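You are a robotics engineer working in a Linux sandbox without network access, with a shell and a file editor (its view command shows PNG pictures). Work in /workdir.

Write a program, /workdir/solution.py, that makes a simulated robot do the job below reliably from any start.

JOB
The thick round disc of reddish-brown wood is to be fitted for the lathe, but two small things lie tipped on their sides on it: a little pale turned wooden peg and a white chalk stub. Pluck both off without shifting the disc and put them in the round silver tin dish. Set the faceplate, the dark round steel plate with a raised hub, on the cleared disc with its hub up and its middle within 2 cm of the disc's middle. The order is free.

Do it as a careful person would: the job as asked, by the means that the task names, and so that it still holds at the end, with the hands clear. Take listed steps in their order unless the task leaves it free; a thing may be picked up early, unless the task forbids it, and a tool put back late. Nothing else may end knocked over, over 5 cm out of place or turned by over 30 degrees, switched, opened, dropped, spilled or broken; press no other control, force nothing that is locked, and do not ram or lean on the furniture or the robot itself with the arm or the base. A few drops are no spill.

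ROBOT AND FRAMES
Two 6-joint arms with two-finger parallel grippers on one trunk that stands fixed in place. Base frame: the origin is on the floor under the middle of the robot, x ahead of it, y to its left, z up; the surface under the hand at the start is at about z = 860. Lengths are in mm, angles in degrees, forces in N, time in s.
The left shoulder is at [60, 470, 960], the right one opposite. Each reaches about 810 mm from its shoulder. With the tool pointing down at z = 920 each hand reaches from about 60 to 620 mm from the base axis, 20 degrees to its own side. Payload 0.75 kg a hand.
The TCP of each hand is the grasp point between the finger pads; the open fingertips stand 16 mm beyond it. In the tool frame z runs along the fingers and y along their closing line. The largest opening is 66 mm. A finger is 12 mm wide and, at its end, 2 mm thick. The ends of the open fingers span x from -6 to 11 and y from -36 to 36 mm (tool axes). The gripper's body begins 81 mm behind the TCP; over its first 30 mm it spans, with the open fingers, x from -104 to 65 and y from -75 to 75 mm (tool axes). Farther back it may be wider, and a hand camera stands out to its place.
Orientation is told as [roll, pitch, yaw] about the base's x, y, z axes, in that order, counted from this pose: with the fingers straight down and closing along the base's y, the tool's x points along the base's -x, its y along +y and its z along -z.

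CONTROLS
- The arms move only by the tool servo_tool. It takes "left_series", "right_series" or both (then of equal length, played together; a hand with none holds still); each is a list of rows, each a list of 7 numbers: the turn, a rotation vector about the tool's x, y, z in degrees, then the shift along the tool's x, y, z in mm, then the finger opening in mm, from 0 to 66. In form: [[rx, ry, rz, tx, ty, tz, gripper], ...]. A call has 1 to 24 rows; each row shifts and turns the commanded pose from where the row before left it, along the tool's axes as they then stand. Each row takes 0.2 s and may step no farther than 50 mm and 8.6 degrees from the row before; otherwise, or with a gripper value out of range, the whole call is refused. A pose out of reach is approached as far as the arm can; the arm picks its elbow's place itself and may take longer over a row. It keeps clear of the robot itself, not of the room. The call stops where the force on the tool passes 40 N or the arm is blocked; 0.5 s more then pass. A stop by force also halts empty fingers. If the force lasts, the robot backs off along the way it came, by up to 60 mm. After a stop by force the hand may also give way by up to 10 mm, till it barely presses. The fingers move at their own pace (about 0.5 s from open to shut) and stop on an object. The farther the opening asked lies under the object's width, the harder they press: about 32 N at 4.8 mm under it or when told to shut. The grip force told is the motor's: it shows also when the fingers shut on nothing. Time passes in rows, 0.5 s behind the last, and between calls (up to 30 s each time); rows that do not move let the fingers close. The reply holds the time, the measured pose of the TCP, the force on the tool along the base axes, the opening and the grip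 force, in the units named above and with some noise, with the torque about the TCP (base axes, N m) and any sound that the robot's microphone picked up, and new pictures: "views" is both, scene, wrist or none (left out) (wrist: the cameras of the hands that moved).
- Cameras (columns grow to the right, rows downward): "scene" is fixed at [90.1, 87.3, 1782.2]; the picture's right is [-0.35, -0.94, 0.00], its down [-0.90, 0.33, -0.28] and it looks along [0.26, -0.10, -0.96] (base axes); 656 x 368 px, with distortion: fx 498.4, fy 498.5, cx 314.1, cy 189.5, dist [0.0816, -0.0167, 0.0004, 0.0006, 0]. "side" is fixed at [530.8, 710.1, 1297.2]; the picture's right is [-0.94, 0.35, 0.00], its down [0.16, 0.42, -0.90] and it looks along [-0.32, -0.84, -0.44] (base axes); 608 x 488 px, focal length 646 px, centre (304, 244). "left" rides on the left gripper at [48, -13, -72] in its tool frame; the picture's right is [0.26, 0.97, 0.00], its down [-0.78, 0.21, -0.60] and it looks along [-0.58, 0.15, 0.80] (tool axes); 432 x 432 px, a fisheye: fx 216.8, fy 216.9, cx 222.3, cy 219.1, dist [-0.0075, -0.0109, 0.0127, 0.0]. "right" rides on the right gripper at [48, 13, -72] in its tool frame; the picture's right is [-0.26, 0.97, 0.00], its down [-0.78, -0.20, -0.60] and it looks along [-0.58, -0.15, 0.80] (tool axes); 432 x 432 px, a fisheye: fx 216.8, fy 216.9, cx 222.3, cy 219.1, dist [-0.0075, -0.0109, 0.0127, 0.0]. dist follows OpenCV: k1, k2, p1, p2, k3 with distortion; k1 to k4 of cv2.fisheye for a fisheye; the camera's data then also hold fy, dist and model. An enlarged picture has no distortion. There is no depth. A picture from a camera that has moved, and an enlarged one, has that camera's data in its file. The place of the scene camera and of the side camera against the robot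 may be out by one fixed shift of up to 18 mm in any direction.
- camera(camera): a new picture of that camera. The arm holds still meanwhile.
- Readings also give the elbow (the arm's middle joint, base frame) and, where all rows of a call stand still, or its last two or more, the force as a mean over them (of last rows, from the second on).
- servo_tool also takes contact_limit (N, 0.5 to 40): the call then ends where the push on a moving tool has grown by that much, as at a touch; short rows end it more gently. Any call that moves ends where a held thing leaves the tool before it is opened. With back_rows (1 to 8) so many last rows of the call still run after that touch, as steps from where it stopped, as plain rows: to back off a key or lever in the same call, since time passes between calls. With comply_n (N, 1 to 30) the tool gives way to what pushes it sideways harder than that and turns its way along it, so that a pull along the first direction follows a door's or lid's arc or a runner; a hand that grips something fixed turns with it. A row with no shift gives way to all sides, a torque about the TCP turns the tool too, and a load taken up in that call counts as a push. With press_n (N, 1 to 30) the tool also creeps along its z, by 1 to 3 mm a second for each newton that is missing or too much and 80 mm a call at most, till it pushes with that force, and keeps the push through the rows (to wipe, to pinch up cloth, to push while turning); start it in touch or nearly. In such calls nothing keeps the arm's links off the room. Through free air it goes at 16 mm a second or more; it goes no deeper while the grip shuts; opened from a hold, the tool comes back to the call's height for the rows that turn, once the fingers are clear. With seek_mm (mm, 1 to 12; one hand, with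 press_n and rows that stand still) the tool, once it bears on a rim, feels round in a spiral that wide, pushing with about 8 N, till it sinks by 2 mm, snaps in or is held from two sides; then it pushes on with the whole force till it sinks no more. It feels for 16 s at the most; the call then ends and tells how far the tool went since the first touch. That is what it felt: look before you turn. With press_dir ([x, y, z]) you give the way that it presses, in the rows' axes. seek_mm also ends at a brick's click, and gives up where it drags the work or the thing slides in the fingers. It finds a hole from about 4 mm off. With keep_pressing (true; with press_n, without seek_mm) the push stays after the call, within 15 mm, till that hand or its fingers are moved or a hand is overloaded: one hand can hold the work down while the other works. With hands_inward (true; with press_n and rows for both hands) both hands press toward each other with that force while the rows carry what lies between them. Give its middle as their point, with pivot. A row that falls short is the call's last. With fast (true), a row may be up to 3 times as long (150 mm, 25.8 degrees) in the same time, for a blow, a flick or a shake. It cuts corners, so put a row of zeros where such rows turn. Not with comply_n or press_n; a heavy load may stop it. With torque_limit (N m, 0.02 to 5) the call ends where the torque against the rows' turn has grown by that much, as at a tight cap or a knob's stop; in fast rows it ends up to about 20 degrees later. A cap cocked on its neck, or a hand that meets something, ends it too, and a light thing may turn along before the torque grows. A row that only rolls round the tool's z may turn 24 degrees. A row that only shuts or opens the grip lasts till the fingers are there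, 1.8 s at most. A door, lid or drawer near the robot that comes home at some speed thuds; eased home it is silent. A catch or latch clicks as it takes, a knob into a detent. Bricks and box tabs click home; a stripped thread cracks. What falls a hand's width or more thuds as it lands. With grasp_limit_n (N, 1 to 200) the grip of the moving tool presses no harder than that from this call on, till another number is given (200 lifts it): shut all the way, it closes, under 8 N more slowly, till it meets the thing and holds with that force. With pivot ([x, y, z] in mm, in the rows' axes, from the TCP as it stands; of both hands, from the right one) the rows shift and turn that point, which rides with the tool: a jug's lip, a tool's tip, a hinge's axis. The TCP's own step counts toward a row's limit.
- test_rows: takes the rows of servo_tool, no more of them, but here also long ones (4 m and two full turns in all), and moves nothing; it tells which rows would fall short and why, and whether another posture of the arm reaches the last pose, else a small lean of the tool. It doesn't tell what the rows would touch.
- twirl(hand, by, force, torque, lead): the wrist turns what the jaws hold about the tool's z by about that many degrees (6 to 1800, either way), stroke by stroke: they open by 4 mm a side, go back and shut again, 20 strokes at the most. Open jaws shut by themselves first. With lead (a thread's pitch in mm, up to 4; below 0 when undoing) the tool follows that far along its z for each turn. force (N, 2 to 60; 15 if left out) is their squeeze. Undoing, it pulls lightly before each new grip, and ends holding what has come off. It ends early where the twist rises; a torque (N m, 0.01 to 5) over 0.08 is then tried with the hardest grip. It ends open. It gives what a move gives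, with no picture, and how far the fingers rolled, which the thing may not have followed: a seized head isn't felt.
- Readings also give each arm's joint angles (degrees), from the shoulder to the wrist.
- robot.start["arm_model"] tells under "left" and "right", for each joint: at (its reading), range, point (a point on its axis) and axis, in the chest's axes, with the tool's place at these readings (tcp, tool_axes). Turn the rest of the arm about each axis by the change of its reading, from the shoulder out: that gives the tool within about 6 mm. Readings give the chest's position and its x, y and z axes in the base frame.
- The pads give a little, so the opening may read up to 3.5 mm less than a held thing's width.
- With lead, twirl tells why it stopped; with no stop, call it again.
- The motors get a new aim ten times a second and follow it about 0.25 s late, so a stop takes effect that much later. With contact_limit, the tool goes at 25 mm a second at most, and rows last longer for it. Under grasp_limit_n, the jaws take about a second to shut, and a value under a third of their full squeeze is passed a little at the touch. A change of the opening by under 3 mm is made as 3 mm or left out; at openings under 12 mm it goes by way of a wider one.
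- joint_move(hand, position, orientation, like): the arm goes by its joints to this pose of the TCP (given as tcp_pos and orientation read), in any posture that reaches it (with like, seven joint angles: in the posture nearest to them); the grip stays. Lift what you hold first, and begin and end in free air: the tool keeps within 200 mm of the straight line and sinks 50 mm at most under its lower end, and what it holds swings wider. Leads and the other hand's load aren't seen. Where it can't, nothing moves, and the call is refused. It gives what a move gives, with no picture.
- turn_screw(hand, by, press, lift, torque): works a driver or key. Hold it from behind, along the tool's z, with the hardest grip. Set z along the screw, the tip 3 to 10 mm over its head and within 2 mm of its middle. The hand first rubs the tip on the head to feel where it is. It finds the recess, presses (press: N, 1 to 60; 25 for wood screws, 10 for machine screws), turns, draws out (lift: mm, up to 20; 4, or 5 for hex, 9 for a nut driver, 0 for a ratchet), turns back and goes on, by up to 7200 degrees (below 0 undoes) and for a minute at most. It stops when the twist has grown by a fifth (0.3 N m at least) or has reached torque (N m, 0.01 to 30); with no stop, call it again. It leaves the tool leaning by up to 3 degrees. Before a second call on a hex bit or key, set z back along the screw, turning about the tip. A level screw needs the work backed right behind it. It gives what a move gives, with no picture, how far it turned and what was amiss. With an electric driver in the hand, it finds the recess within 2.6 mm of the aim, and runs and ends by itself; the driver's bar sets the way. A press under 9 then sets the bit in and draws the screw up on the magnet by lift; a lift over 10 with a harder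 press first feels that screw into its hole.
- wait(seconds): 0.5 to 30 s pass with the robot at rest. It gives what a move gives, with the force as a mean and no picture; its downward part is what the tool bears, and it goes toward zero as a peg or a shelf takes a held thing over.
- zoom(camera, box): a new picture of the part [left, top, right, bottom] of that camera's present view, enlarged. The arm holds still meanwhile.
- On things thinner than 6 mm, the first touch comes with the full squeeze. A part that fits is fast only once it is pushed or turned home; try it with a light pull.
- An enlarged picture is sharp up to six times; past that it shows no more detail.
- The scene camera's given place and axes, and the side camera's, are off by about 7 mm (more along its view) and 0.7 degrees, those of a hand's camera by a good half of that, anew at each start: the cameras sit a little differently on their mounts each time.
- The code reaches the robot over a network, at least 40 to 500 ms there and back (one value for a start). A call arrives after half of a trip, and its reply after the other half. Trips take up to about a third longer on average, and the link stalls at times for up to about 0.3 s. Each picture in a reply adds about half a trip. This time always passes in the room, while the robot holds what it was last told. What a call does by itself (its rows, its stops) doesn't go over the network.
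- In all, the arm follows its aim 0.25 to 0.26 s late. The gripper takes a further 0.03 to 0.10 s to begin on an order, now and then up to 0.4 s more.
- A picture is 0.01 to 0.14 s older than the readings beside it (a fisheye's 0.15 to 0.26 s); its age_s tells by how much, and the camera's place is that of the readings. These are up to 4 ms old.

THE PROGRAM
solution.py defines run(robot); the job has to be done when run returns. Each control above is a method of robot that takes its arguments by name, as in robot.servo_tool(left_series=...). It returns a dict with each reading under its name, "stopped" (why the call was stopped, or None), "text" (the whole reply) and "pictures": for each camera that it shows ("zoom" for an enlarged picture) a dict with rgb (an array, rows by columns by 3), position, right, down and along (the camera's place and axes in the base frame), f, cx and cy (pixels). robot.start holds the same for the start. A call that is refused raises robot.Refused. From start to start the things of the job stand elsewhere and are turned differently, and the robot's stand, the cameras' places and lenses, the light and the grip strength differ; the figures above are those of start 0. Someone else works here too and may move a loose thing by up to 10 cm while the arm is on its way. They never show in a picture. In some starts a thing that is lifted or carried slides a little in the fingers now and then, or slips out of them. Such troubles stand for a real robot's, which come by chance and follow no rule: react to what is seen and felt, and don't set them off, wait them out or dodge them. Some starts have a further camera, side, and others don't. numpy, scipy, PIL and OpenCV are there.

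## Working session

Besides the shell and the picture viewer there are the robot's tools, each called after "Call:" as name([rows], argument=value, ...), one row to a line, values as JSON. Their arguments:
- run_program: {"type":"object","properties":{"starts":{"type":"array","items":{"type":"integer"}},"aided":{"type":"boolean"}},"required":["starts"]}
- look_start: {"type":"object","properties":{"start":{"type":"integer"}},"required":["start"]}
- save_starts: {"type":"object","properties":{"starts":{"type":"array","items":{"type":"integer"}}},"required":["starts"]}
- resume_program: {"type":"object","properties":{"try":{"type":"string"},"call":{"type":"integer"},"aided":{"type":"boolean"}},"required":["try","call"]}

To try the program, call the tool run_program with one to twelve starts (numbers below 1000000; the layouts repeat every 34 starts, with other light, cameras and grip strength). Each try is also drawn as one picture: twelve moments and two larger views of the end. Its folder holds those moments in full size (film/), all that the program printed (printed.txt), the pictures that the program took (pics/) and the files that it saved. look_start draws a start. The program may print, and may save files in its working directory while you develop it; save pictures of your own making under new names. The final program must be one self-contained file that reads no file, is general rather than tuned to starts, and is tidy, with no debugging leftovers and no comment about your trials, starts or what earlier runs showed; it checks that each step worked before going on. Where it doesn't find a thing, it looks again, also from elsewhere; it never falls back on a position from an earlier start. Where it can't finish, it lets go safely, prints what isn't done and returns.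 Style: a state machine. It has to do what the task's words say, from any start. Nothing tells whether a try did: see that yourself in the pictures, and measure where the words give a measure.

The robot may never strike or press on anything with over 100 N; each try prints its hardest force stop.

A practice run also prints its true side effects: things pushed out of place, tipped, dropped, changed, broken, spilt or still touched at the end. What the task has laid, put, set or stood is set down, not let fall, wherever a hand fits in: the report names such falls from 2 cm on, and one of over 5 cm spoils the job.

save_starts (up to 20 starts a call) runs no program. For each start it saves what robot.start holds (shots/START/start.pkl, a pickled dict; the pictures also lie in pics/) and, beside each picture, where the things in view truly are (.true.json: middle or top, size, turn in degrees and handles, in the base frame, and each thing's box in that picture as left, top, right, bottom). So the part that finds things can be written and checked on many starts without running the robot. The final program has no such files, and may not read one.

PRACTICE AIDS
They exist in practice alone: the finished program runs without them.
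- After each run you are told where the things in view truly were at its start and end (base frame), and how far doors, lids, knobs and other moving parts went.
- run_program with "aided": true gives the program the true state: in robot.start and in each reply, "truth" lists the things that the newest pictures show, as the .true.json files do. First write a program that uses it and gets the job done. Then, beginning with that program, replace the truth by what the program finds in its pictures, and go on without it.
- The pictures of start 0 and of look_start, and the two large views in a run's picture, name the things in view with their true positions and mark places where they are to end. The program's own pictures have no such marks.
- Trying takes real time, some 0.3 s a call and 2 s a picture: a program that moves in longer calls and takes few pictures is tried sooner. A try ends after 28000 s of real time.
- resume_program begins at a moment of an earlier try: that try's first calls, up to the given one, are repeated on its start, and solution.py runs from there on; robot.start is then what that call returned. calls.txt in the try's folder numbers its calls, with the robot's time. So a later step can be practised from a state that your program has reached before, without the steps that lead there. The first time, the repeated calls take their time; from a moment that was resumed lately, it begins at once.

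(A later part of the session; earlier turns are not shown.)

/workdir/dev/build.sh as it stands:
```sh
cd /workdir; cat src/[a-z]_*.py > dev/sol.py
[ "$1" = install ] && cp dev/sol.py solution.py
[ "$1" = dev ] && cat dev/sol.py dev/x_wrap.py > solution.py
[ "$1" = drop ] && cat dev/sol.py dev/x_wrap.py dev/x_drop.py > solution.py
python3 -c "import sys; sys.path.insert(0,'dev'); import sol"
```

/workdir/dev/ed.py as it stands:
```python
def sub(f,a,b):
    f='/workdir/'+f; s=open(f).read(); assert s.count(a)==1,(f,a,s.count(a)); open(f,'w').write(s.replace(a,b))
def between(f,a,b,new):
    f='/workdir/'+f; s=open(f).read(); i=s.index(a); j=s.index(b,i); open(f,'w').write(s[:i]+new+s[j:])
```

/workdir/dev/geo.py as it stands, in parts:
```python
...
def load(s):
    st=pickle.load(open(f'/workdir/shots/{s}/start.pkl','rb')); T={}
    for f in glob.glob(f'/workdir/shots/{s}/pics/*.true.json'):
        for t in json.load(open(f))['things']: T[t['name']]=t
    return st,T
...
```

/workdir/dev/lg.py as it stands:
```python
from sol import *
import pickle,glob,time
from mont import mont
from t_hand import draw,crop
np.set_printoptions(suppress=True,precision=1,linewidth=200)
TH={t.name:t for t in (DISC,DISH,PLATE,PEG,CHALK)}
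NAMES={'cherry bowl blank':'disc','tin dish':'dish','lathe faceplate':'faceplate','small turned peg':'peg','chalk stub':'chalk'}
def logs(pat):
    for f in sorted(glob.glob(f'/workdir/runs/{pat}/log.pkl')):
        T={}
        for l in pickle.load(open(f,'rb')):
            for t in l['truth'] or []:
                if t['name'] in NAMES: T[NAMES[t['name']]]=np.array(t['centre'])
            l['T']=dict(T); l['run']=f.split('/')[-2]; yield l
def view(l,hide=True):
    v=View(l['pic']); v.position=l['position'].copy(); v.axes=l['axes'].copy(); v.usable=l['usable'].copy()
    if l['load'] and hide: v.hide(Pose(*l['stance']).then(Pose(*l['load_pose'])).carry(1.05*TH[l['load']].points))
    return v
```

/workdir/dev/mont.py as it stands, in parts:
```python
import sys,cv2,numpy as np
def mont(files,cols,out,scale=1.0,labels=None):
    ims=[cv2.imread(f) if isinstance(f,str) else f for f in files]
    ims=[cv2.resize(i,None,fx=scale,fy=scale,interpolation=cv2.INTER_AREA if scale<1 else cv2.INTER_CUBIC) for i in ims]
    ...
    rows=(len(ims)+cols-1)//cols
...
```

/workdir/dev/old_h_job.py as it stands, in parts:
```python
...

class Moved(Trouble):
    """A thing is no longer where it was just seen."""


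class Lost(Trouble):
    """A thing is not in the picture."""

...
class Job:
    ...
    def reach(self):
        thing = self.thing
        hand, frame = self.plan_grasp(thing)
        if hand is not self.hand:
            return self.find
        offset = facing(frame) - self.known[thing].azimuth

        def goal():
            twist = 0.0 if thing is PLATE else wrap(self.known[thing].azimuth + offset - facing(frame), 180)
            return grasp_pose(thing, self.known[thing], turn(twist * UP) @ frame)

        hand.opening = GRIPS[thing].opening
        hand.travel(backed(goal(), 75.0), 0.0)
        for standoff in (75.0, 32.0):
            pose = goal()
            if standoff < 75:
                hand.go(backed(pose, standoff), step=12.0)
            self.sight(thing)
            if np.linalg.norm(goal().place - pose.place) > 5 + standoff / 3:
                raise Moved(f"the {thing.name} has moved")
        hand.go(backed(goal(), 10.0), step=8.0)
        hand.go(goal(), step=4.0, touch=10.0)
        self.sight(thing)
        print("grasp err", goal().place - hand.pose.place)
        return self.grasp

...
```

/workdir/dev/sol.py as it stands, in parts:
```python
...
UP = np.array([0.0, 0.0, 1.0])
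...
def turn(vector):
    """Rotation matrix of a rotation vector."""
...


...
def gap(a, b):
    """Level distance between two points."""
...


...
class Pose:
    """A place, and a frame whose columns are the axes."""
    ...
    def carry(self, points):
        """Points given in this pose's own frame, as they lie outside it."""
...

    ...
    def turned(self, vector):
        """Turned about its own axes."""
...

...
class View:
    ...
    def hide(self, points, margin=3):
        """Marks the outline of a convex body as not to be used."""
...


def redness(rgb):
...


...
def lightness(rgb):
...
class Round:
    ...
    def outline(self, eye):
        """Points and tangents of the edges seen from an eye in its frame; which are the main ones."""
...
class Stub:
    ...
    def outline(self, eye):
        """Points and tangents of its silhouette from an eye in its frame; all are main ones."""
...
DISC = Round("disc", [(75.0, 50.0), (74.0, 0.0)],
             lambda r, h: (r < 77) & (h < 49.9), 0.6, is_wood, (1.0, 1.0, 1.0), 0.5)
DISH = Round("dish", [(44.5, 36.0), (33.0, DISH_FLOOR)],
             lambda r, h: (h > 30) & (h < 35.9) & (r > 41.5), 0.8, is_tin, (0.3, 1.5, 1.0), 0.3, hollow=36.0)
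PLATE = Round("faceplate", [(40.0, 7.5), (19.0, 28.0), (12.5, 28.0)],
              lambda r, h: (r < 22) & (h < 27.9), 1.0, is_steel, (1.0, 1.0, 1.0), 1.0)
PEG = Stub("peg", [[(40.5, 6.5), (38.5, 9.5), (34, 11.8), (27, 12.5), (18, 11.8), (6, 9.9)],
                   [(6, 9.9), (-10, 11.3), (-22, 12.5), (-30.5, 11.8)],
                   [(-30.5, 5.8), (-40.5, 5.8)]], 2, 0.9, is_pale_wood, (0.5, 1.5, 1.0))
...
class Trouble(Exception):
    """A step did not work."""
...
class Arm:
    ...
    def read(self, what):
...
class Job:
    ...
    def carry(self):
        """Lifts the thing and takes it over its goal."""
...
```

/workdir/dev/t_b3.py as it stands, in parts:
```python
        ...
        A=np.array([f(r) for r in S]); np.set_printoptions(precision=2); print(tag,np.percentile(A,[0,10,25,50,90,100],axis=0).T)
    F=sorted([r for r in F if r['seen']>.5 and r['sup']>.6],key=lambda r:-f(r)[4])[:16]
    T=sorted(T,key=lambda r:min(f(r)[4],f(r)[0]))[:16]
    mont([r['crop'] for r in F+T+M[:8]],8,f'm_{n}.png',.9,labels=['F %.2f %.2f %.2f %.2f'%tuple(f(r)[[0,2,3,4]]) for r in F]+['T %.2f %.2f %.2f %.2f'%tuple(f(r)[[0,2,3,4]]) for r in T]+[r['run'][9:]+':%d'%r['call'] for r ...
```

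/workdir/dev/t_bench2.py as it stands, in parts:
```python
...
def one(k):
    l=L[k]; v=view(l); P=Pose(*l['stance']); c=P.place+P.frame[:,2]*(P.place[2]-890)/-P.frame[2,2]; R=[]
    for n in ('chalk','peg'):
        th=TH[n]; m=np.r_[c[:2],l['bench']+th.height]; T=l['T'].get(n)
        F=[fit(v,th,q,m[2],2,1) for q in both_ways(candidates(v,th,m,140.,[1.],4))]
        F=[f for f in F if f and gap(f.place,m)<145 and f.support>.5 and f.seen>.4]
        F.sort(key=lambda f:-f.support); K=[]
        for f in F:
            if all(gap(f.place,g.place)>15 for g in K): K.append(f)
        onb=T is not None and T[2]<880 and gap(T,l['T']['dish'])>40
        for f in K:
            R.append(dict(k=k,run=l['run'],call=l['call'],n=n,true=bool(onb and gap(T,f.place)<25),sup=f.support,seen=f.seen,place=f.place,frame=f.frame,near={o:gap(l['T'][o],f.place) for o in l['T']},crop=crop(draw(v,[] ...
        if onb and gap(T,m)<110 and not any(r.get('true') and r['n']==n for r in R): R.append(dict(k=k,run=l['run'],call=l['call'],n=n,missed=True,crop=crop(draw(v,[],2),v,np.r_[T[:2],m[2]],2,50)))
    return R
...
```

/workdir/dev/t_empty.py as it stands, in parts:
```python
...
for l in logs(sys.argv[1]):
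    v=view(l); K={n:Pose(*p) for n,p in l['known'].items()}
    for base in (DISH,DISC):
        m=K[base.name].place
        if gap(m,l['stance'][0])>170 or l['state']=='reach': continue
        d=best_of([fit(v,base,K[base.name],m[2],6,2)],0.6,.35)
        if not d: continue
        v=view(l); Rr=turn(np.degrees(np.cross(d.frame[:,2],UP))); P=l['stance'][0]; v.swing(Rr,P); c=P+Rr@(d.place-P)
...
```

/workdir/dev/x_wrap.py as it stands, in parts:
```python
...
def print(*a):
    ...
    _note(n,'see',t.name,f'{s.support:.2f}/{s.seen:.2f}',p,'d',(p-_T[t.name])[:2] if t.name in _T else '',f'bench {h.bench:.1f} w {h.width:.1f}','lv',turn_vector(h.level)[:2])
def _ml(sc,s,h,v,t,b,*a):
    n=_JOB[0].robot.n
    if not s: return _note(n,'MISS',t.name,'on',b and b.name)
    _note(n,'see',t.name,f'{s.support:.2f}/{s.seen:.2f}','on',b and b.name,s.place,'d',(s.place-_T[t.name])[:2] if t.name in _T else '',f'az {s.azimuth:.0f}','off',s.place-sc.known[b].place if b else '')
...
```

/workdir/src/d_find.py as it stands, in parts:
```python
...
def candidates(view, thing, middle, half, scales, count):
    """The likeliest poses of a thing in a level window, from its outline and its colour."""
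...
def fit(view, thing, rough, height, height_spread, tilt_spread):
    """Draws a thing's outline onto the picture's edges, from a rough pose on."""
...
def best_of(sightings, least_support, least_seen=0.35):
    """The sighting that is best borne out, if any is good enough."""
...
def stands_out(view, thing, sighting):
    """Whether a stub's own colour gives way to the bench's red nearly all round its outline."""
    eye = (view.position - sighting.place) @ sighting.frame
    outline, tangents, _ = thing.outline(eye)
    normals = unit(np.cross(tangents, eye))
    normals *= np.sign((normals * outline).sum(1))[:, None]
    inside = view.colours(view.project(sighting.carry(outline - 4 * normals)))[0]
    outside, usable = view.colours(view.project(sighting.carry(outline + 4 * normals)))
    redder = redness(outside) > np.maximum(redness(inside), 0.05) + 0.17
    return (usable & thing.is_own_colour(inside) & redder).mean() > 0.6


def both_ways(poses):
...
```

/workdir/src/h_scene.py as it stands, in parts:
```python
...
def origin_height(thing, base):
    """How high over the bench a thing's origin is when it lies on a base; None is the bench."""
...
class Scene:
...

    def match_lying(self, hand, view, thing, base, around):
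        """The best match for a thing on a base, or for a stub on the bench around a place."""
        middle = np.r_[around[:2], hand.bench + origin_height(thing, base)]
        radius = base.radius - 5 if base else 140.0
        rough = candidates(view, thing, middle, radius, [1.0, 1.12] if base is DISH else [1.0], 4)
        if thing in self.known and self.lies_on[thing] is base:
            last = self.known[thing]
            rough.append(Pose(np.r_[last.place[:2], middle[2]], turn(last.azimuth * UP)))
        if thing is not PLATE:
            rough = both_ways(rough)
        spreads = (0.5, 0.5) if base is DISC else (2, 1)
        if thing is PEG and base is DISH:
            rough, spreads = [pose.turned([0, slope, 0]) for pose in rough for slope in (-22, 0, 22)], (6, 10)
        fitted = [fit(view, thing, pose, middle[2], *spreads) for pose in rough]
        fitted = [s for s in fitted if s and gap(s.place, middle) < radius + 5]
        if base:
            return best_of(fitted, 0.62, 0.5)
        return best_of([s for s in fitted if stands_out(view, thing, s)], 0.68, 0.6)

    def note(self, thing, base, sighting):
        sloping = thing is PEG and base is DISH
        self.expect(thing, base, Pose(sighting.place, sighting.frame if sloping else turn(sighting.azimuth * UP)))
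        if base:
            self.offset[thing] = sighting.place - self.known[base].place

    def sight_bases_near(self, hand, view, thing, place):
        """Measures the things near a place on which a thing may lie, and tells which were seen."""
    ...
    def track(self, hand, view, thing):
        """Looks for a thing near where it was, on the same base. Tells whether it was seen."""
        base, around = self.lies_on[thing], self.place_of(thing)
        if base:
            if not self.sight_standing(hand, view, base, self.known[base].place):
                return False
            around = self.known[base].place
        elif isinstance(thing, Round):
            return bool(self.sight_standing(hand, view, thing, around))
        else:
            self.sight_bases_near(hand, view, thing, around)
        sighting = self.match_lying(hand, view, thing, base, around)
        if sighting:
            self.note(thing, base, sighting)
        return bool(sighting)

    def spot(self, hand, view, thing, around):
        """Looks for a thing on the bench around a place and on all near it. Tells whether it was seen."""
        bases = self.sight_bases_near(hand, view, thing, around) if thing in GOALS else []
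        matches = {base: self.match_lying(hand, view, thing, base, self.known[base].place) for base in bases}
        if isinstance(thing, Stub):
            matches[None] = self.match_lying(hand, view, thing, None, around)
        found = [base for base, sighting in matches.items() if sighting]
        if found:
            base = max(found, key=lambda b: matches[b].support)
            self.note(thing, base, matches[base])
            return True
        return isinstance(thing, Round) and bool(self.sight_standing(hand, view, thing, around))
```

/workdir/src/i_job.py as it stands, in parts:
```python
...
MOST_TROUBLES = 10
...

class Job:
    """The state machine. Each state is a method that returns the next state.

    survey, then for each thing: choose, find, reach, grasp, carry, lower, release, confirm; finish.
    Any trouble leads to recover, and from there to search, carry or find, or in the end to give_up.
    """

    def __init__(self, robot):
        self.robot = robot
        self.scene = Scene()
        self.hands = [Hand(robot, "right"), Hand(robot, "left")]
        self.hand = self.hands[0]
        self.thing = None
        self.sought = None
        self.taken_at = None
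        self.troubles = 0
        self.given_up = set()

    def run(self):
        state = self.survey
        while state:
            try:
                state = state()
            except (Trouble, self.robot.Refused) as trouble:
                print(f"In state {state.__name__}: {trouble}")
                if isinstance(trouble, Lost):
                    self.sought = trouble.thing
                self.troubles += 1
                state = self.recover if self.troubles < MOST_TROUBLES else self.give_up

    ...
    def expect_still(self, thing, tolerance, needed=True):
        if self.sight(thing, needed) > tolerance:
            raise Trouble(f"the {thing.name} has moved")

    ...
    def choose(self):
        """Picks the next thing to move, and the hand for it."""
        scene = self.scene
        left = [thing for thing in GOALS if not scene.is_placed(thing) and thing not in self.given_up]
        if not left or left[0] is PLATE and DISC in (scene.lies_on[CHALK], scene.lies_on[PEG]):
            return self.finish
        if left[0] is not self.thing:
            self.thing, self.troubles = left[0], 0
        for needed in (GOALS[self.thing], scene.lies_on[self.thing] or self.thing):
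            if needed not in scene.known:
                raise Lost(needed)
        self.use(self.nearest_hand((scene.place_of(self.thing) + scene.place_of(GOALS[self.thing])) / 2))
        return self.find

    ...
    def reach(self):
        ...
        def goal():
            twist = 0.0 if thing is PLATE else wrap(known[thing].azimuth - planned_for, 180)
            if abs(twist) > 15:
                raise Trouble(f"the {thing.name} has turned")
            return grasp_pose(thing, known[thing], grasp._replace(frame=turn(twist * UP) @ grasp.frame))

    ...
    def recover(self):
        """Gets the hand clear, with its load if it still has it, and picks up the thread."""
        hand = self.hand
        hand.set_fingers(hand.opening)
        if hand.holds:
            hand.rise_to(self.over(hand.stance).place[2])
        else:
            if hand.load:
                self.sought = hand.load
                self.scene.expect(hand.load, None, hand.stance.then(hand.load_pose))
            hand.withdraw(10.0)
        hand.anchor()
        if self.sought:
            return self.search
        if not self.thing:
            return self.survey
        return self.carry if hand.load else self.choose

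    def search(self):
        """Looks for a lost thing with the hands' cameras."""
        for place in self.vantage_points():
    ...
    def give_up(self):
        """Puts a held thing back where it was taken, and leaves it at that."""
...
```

View /workdir/dev/m_chalk.png

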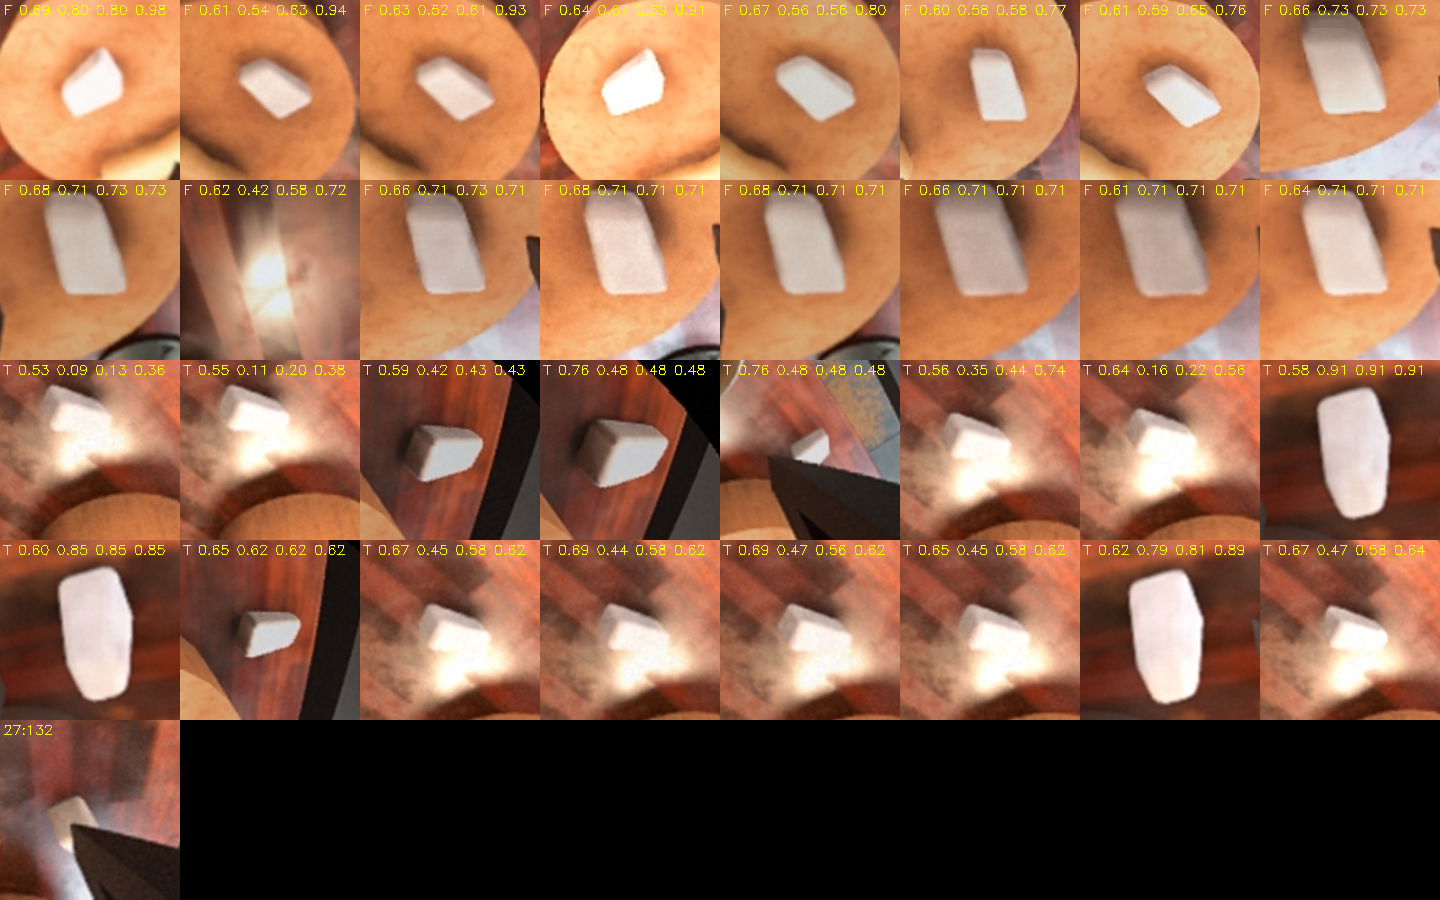

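View /workdir/dev/m_peg.png

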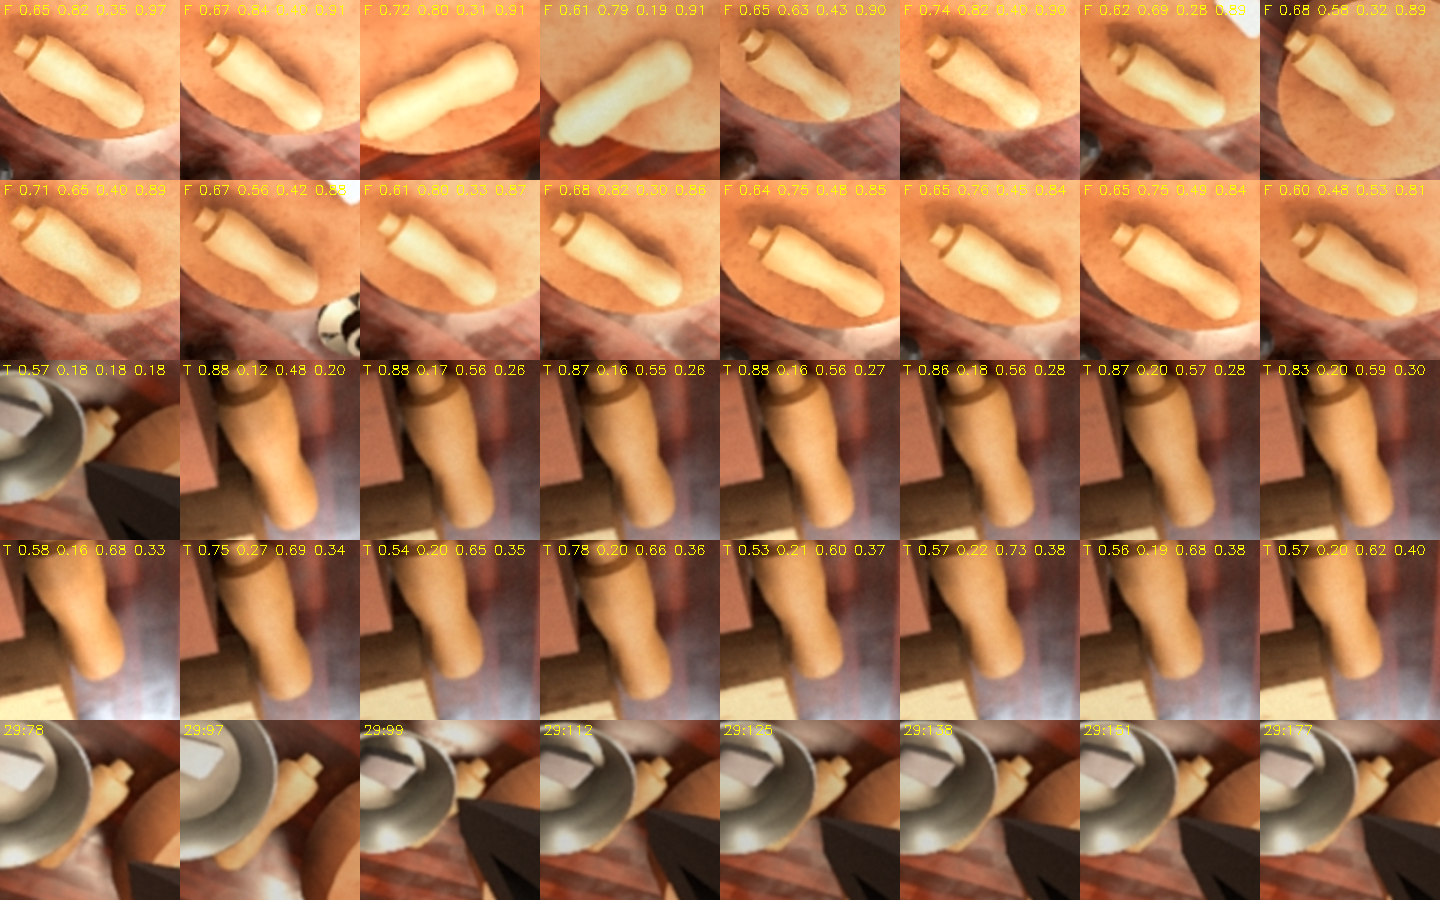

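```bash
cd /workdir/dev; python3 - <<'EOF'
s=open('t_bench2.py').read()
s=s.replace("R=[]\n    for n in","""R=[]
    K={n:Pose(*p) for n,p in l['known'].items()}
    for o in (DISC,DISH,PLATE):
        if o.name in K and gap(K[o.name].place,c)<260 and not l['lies_on'][o.name]:
            q=Pose(np.r_[K[o.name].place[:2],l['bench']+o.height]); v.hide(q.carry(o.points),2)
    for n in""")
open('t_bench2.py','w').write(s)
EOF
time python3 t_bench2.py; sed -i 's/-f(r)\[4\])\[:16\]/-f(r)[3])[:16]/; s/min(f(r)\[4\],f(r)\[0\])/min(f(r)[3],f(r)[0])/' t_b3.py; python3 t_b3.py; python3 mont.py m.png 1 0.8 m_chalk.png m_peg.png
```

```text
398
526
chalk 109 233 1
true [[0.53 0.66 0.72 0.79 0.87 0.91]
 [0.45 0.64 0.69 0.79 0.87 0.91]
 [0.09 0.47 0.8  0.87 0.97 1.  ]
 [0.13 0.58 0.81 0.93 1.   1.  ]
 [0.36 0.62 0.83 0.91 0.98 1.  ]]
false [[0.51 0.52 0.54 0.59 0.74 1.  ]
 [0.4  0.46 0.52 0.57 0.7  0.83]
 [0.   0.04 0.11 0.26 0.39 0.57]
 [0.   0.13 0.28 0.35 0.62 0.75]
 [0.   0.17 0.29 0.38 0.67 0.89]]
peg 142 24 17
true [[0.51 0.57 0.79 0.87 0.96 1.  ]
 [0.41 0.53 0.56 0.79 0.92 0.96]
 [0.12 0.21 0.37 0.48 0.65 0.98]
 [0.37 0.57 0.64 0.7  0.92 1.  ]
 [0.2  0.38 0.47 0.63 0.78 1.  ]]
false [[0.51 0.52 0.53 0.56 0.67 0.85]
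 [0.4  0.42 0.47 0.54 0.64 0.73]
 [0.   0.03 0.16 0.25 0.47 0.52]
 [0.02 0.06 0.23 0.36 0.43 0.5 ]
 [0.   0.07 0.19 0.32 0.51 0.55]]
real	2m16.611s
user	4m26.411s
sys	0m1.041s
```

View /workdir/dev/m.png

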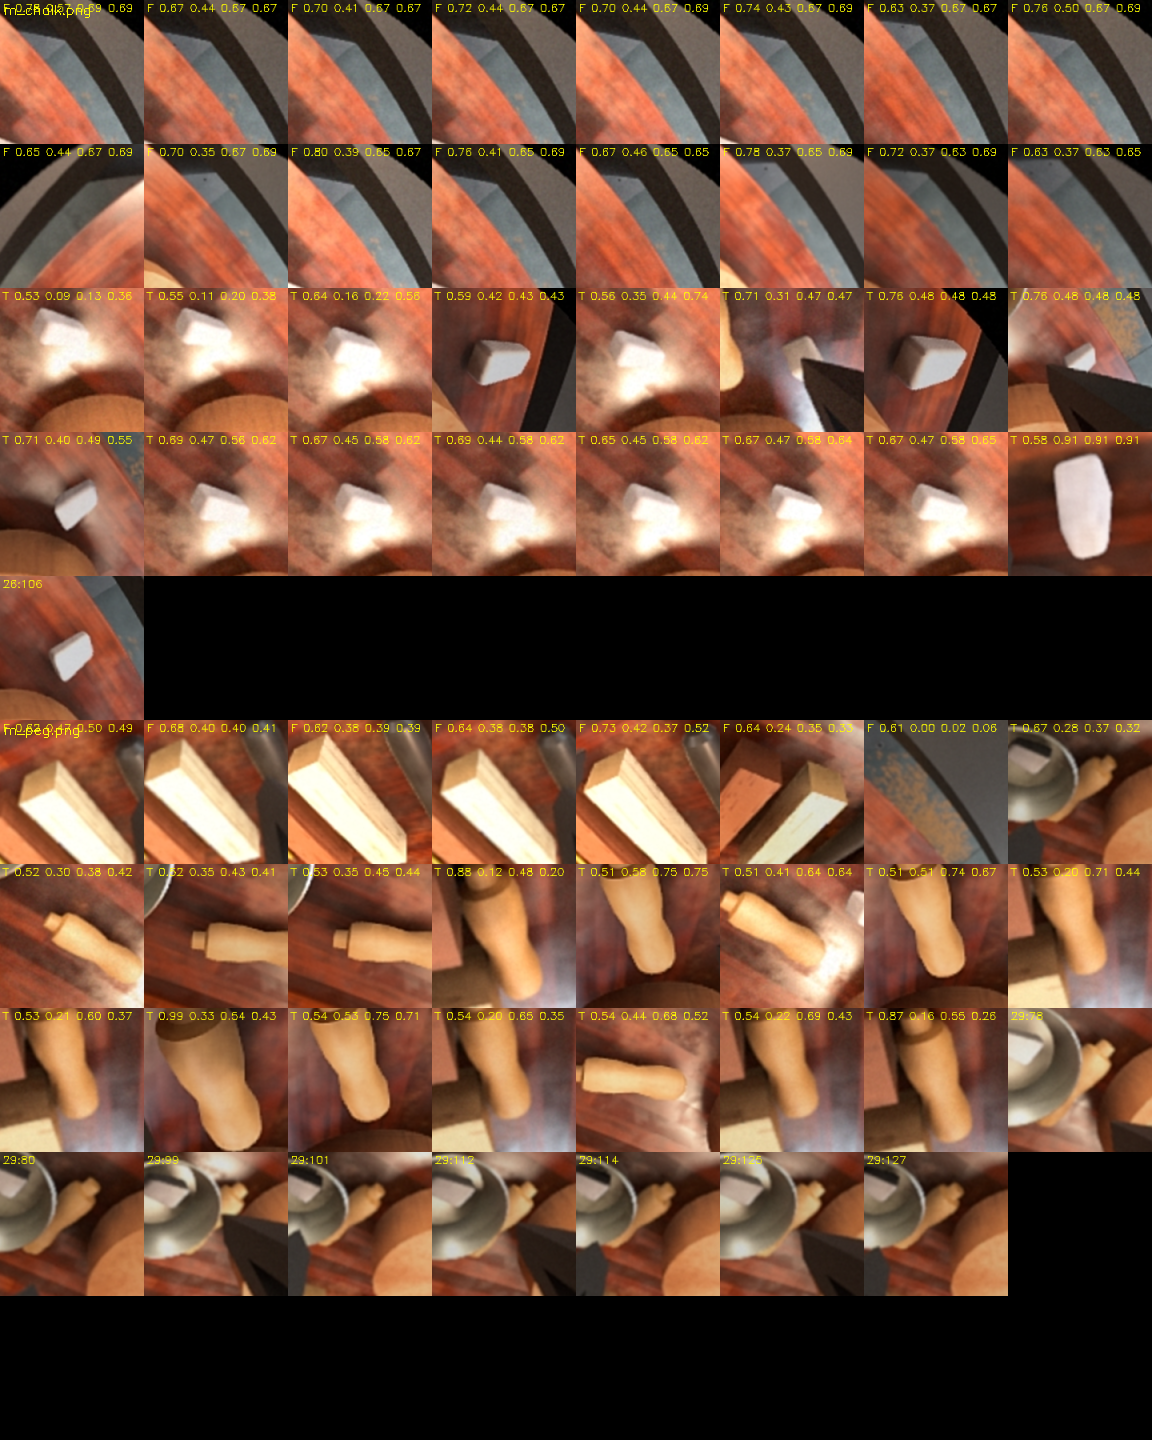

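```bash
cd /workdir/dev; cat > t_b4.py <<'EOF'
from lg import *
R=pickle.load(open('bench.pkl','rb'))
np.set_printoptions(precision=2)
for n in ('chalk','peg'):
    th=TH[n]
    T=[r for r in R if r['n']==n and r.get('true')]; F=[r for r in R if r['n']==n and r.get('true') is False and r['sup']>=.62 and r['seen']>=.5]
    b={}
    for r in T:
        if r['k'] not in b or r['sup']>b[r['k']]['sup']: b[r['k']]=r
    T=list(b.values())
    def f(r):
        i,o,u=r['i'],r['out'],r['u']
        return np.array([r['sup'],r['seen'],(u&th.is_own_colour(i)&~th.is_own_colour(o)&(lightness(i)>lightness(o))).mean(),(u&th.is_own_colour(i)&(lightness(i)>lightness(o)+.1)&(redness(o)>.1)).mean(),(u&th.is_own_colour(i)&~th.is_own_colour(o)&(lightness(i)>lightness(o)+.1)).mean()])
    for tag,S in (('true',T),('false',F)):
        A=np.array([f(r) for r in S]); print(n,tag,len(S)); print(np.percentile(A,[0,10,25,50,90,100],axis=0).T)
    F=sorted(F,key=lambda r:-f(r)[4])[:8]
    mont([r['crop'] for r in F],8,f'm_{n}.png',.9,labels=['%.2f %.2f %.2f %.2f %.2f'%tuple(f(r)) for r in F])
EOF
python3 t_b4.py;  python3 mont.py m.png 1 1 m_chalk.png m_peg.png
```

```text
chalk true 107
[[0.56 0.67 0.72 0.8  0.87 0.91]
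 [0.45 0.65 0.72 0.79 0.87 0.91]
 [0.22 0.6  0.83 0.93 1.   1.  ]
 [0.45 0.68 0.85 0.91 0.99 1.  ]
 [0.22 0.56 0.82 0.91 0.99 1.  ]]
chalk false 78
[[0.62 0.63 0.64 0.68 0.76 0.83]
 [0.53 0.62 0.64 0.67 0.76 0.83]
 [0.08 0.21 0.33 0.36 0.47 0.67]
 [0.   0.1  0.31 0.33 0.42 0.79]
 [0.   0.17 0.33 0.34 0.44 0.65]]
peg true 125
[[0.67 0.78 0.83 0.88 0.96 1.  ]
 [0.41 0.54 0.66 0.83 0.92 0.96]
 [0.37 0.57 0.64 0.76 0.88 1.  ]
 [0.37 0.6  0.65 0.75 0.9  1.  ]
 [0.37 0.55 0.64 0.73 0.85 1.  ]]
peg false 6
[[0.62 0.62 0.63 0.64 0.7  0.73]
 [0.62 0.62 0.63 0.64 0.7  0.73]
 [0.33 0.35 0.37 0.38 0.44 0.49]
 [0.31 0.36 0.42 0.46 0.53 0.54]
 [0.31 0.34 0.37 0.38 0.44 0.49]]
```

View /workdir/dev/m.png

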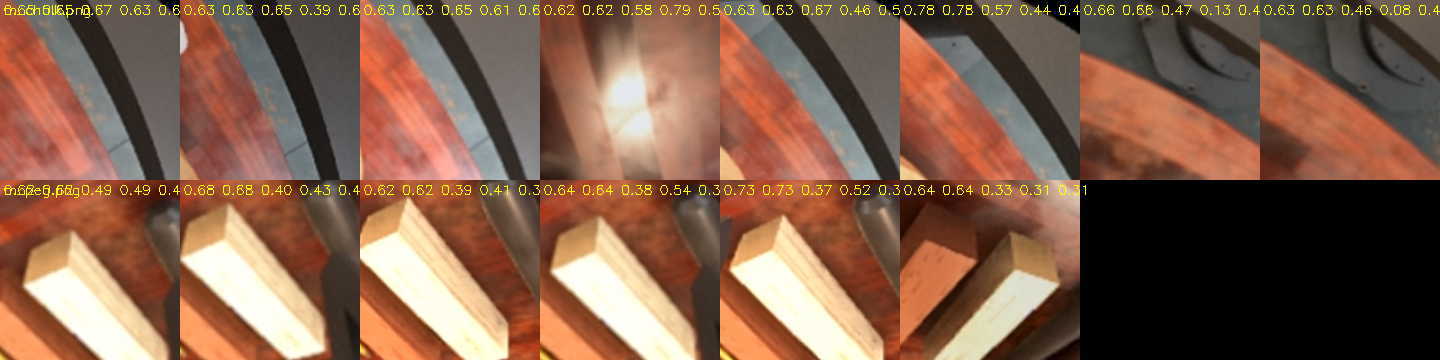

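```bash
cd /workdir; cat > /tmp/e2.py <<'EOF'
import sys; sys.path.insert(0,'/workdir/dev')
from ed import *
sub('src/d_find.py','''"""Whether a stub's own colour gives way to the bench's red nearly all round its outline."""''','''"""Whether most of a stub's outline has its own colour inside and the bench's darker red outside."""''')
sub('src/d_find.py','''    redder = redness(outside) > np.maximum(redness(inside), 0.05) + 0.17
    return (usable & thing.is_own_colour(inside) & redder).mean() > 0.6
''','''    bench = usable & (redness(outside) > 0.1) & (lightness(outside) < lightness(inside) - 0.1)
    return (bench & thing.is_own_colour(inside)).mean() > 0.55
''')
between('src/h_scene.py','    def match_lying(','    def note(','''    def match_lying(self, hand, view, thing, base, around, tracking=False):
        """The best match for a thing on a base, or for a stub on the bench around a place."""
        middle = np.r_[around[:2], hand.bench + origin_height(thing, base)]
        radius = base.radius - 5 if base else 140.0
        rough = candidates(view, thing, middle, radius, [1.0, 1.12] if base is DISH else [1.0], 4)
        if thing in self.known and self.lies_on[thing] is base:
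            last = self.known[thing]
            rough.append(Pose(np.r_[last.place[:2], middle[2]], turn(last.azimuth * UP)))
        if thing is not PLATE:
            rough = both_ways(rough)
        spreads = (0.5, 0.5) if base is DISC else (2, 1)
        if thing is PEG and base is DISH:
            rough, spreads = [pose.turned([0, slope, 0]) for pose in rough for slope in (-22, 0, 22)], (6, 10)
        fitted = [fit(view, thing, pose, middle[2], *spreads) for pose in rough]
        fitted = [s for s in fitted if s and gap(s.place, middle) < radius + 5]
        if base:
            return best_of(fitted, 0.62, 0.5)
        unmoved = [s for s in fitted if tracking and gap(s.place, middle) < 25]
        return best_of(unmoved, 0.6) or best_of([s for s in fitted if stands_out(view, thing, s)], 0.68, 0.5)

    def hide_standing(self, hand, view):
        """Masks the round things near the hand, so that what lies on them is not taken for the bench's."""
        for thing, pose in self.known.items():
            if isinstance(thing, Round) and not self.lies_on[thing] and gap(pose.place, view.position) < 330:
                view.hide(np.r_[pose.place[:2], hand.bench + thing.height] + thing.points, 2)

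''')
sub('src/h_scene.py','''            self.sight_bases_near(hand, view, thing, around)
        sighting = self.match_lying(hand, view, thing, base, around)
''','''            self.sight_bases_near(hand, view, thing, around)
            self.hide_standing(hand, view)
        sighting = self.match_lying(hand, view, thing, base, around, tracking=True)
''')
sub('src/h_scene.py','''        if isinstance(thing, Stub):
            matches[None]''','''        if isinstance(thing, Stub):
            self.hide_standing(hand, view)
            matches[None]''')
sub('src/i_job.py','''class Job:
''','''class Moved(Trouble):
    """A thing is seen, but no longer lies as it did."""


class Job:
''')
sub('src/i_job.py','''Any trouble leads to recover, and from there to search, carry or find, or in the end to give_up.''','''Any trouble leads to recover and from there to search, choose, reach or carry; in the end to give_up.''')
sub('src/i_job.py','''        self.troubles = 0
        self.given_up''','''        self.troubles = []
        self.given_up''')
sub('src/i_job.py','''                self.troubles += 1
                state = self.recover if self.troubles < MOST_TROUBLES else self.give_up''','''                self.troubles.append(trouble)
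                state = self.recover if len(self.troubles) < MOST_TROUBLES else self.give_up''')
sub('src/i_job.py','self.thing, self.troubles = left[0], 0','self.thing, self.troubles = left[0], []')
sub('src/i_job.py','raise Trouble(f"the {thing.name} has moved")','raise Moved(f"the {thing.name} has moved")')
sub('src/i_job.py','raise Trouble(f"the {thing.name} has turned")','raise Moved(f"the {thing.name} has turned")')
sub('src/i_job.py','''        if not self.thing:
            return self.survey
        return self.carry if hand.load else self.choose
''','''        if not self.thing:
            return self.survey
        if hand.load:
            return self.carry
        return self.reach if isinstance(self.troubles[-1], Moved) else self.choose
''')
sub('dev/x_wrap.py','def _ml(sc,s,h,v,t,b,*a):','def _ml(sc,s,h,v,t,b,*a,**k):')
EOF
python3 /tmp/e2.py; sh dev/build.sh drop
```

```text
(no output)
```

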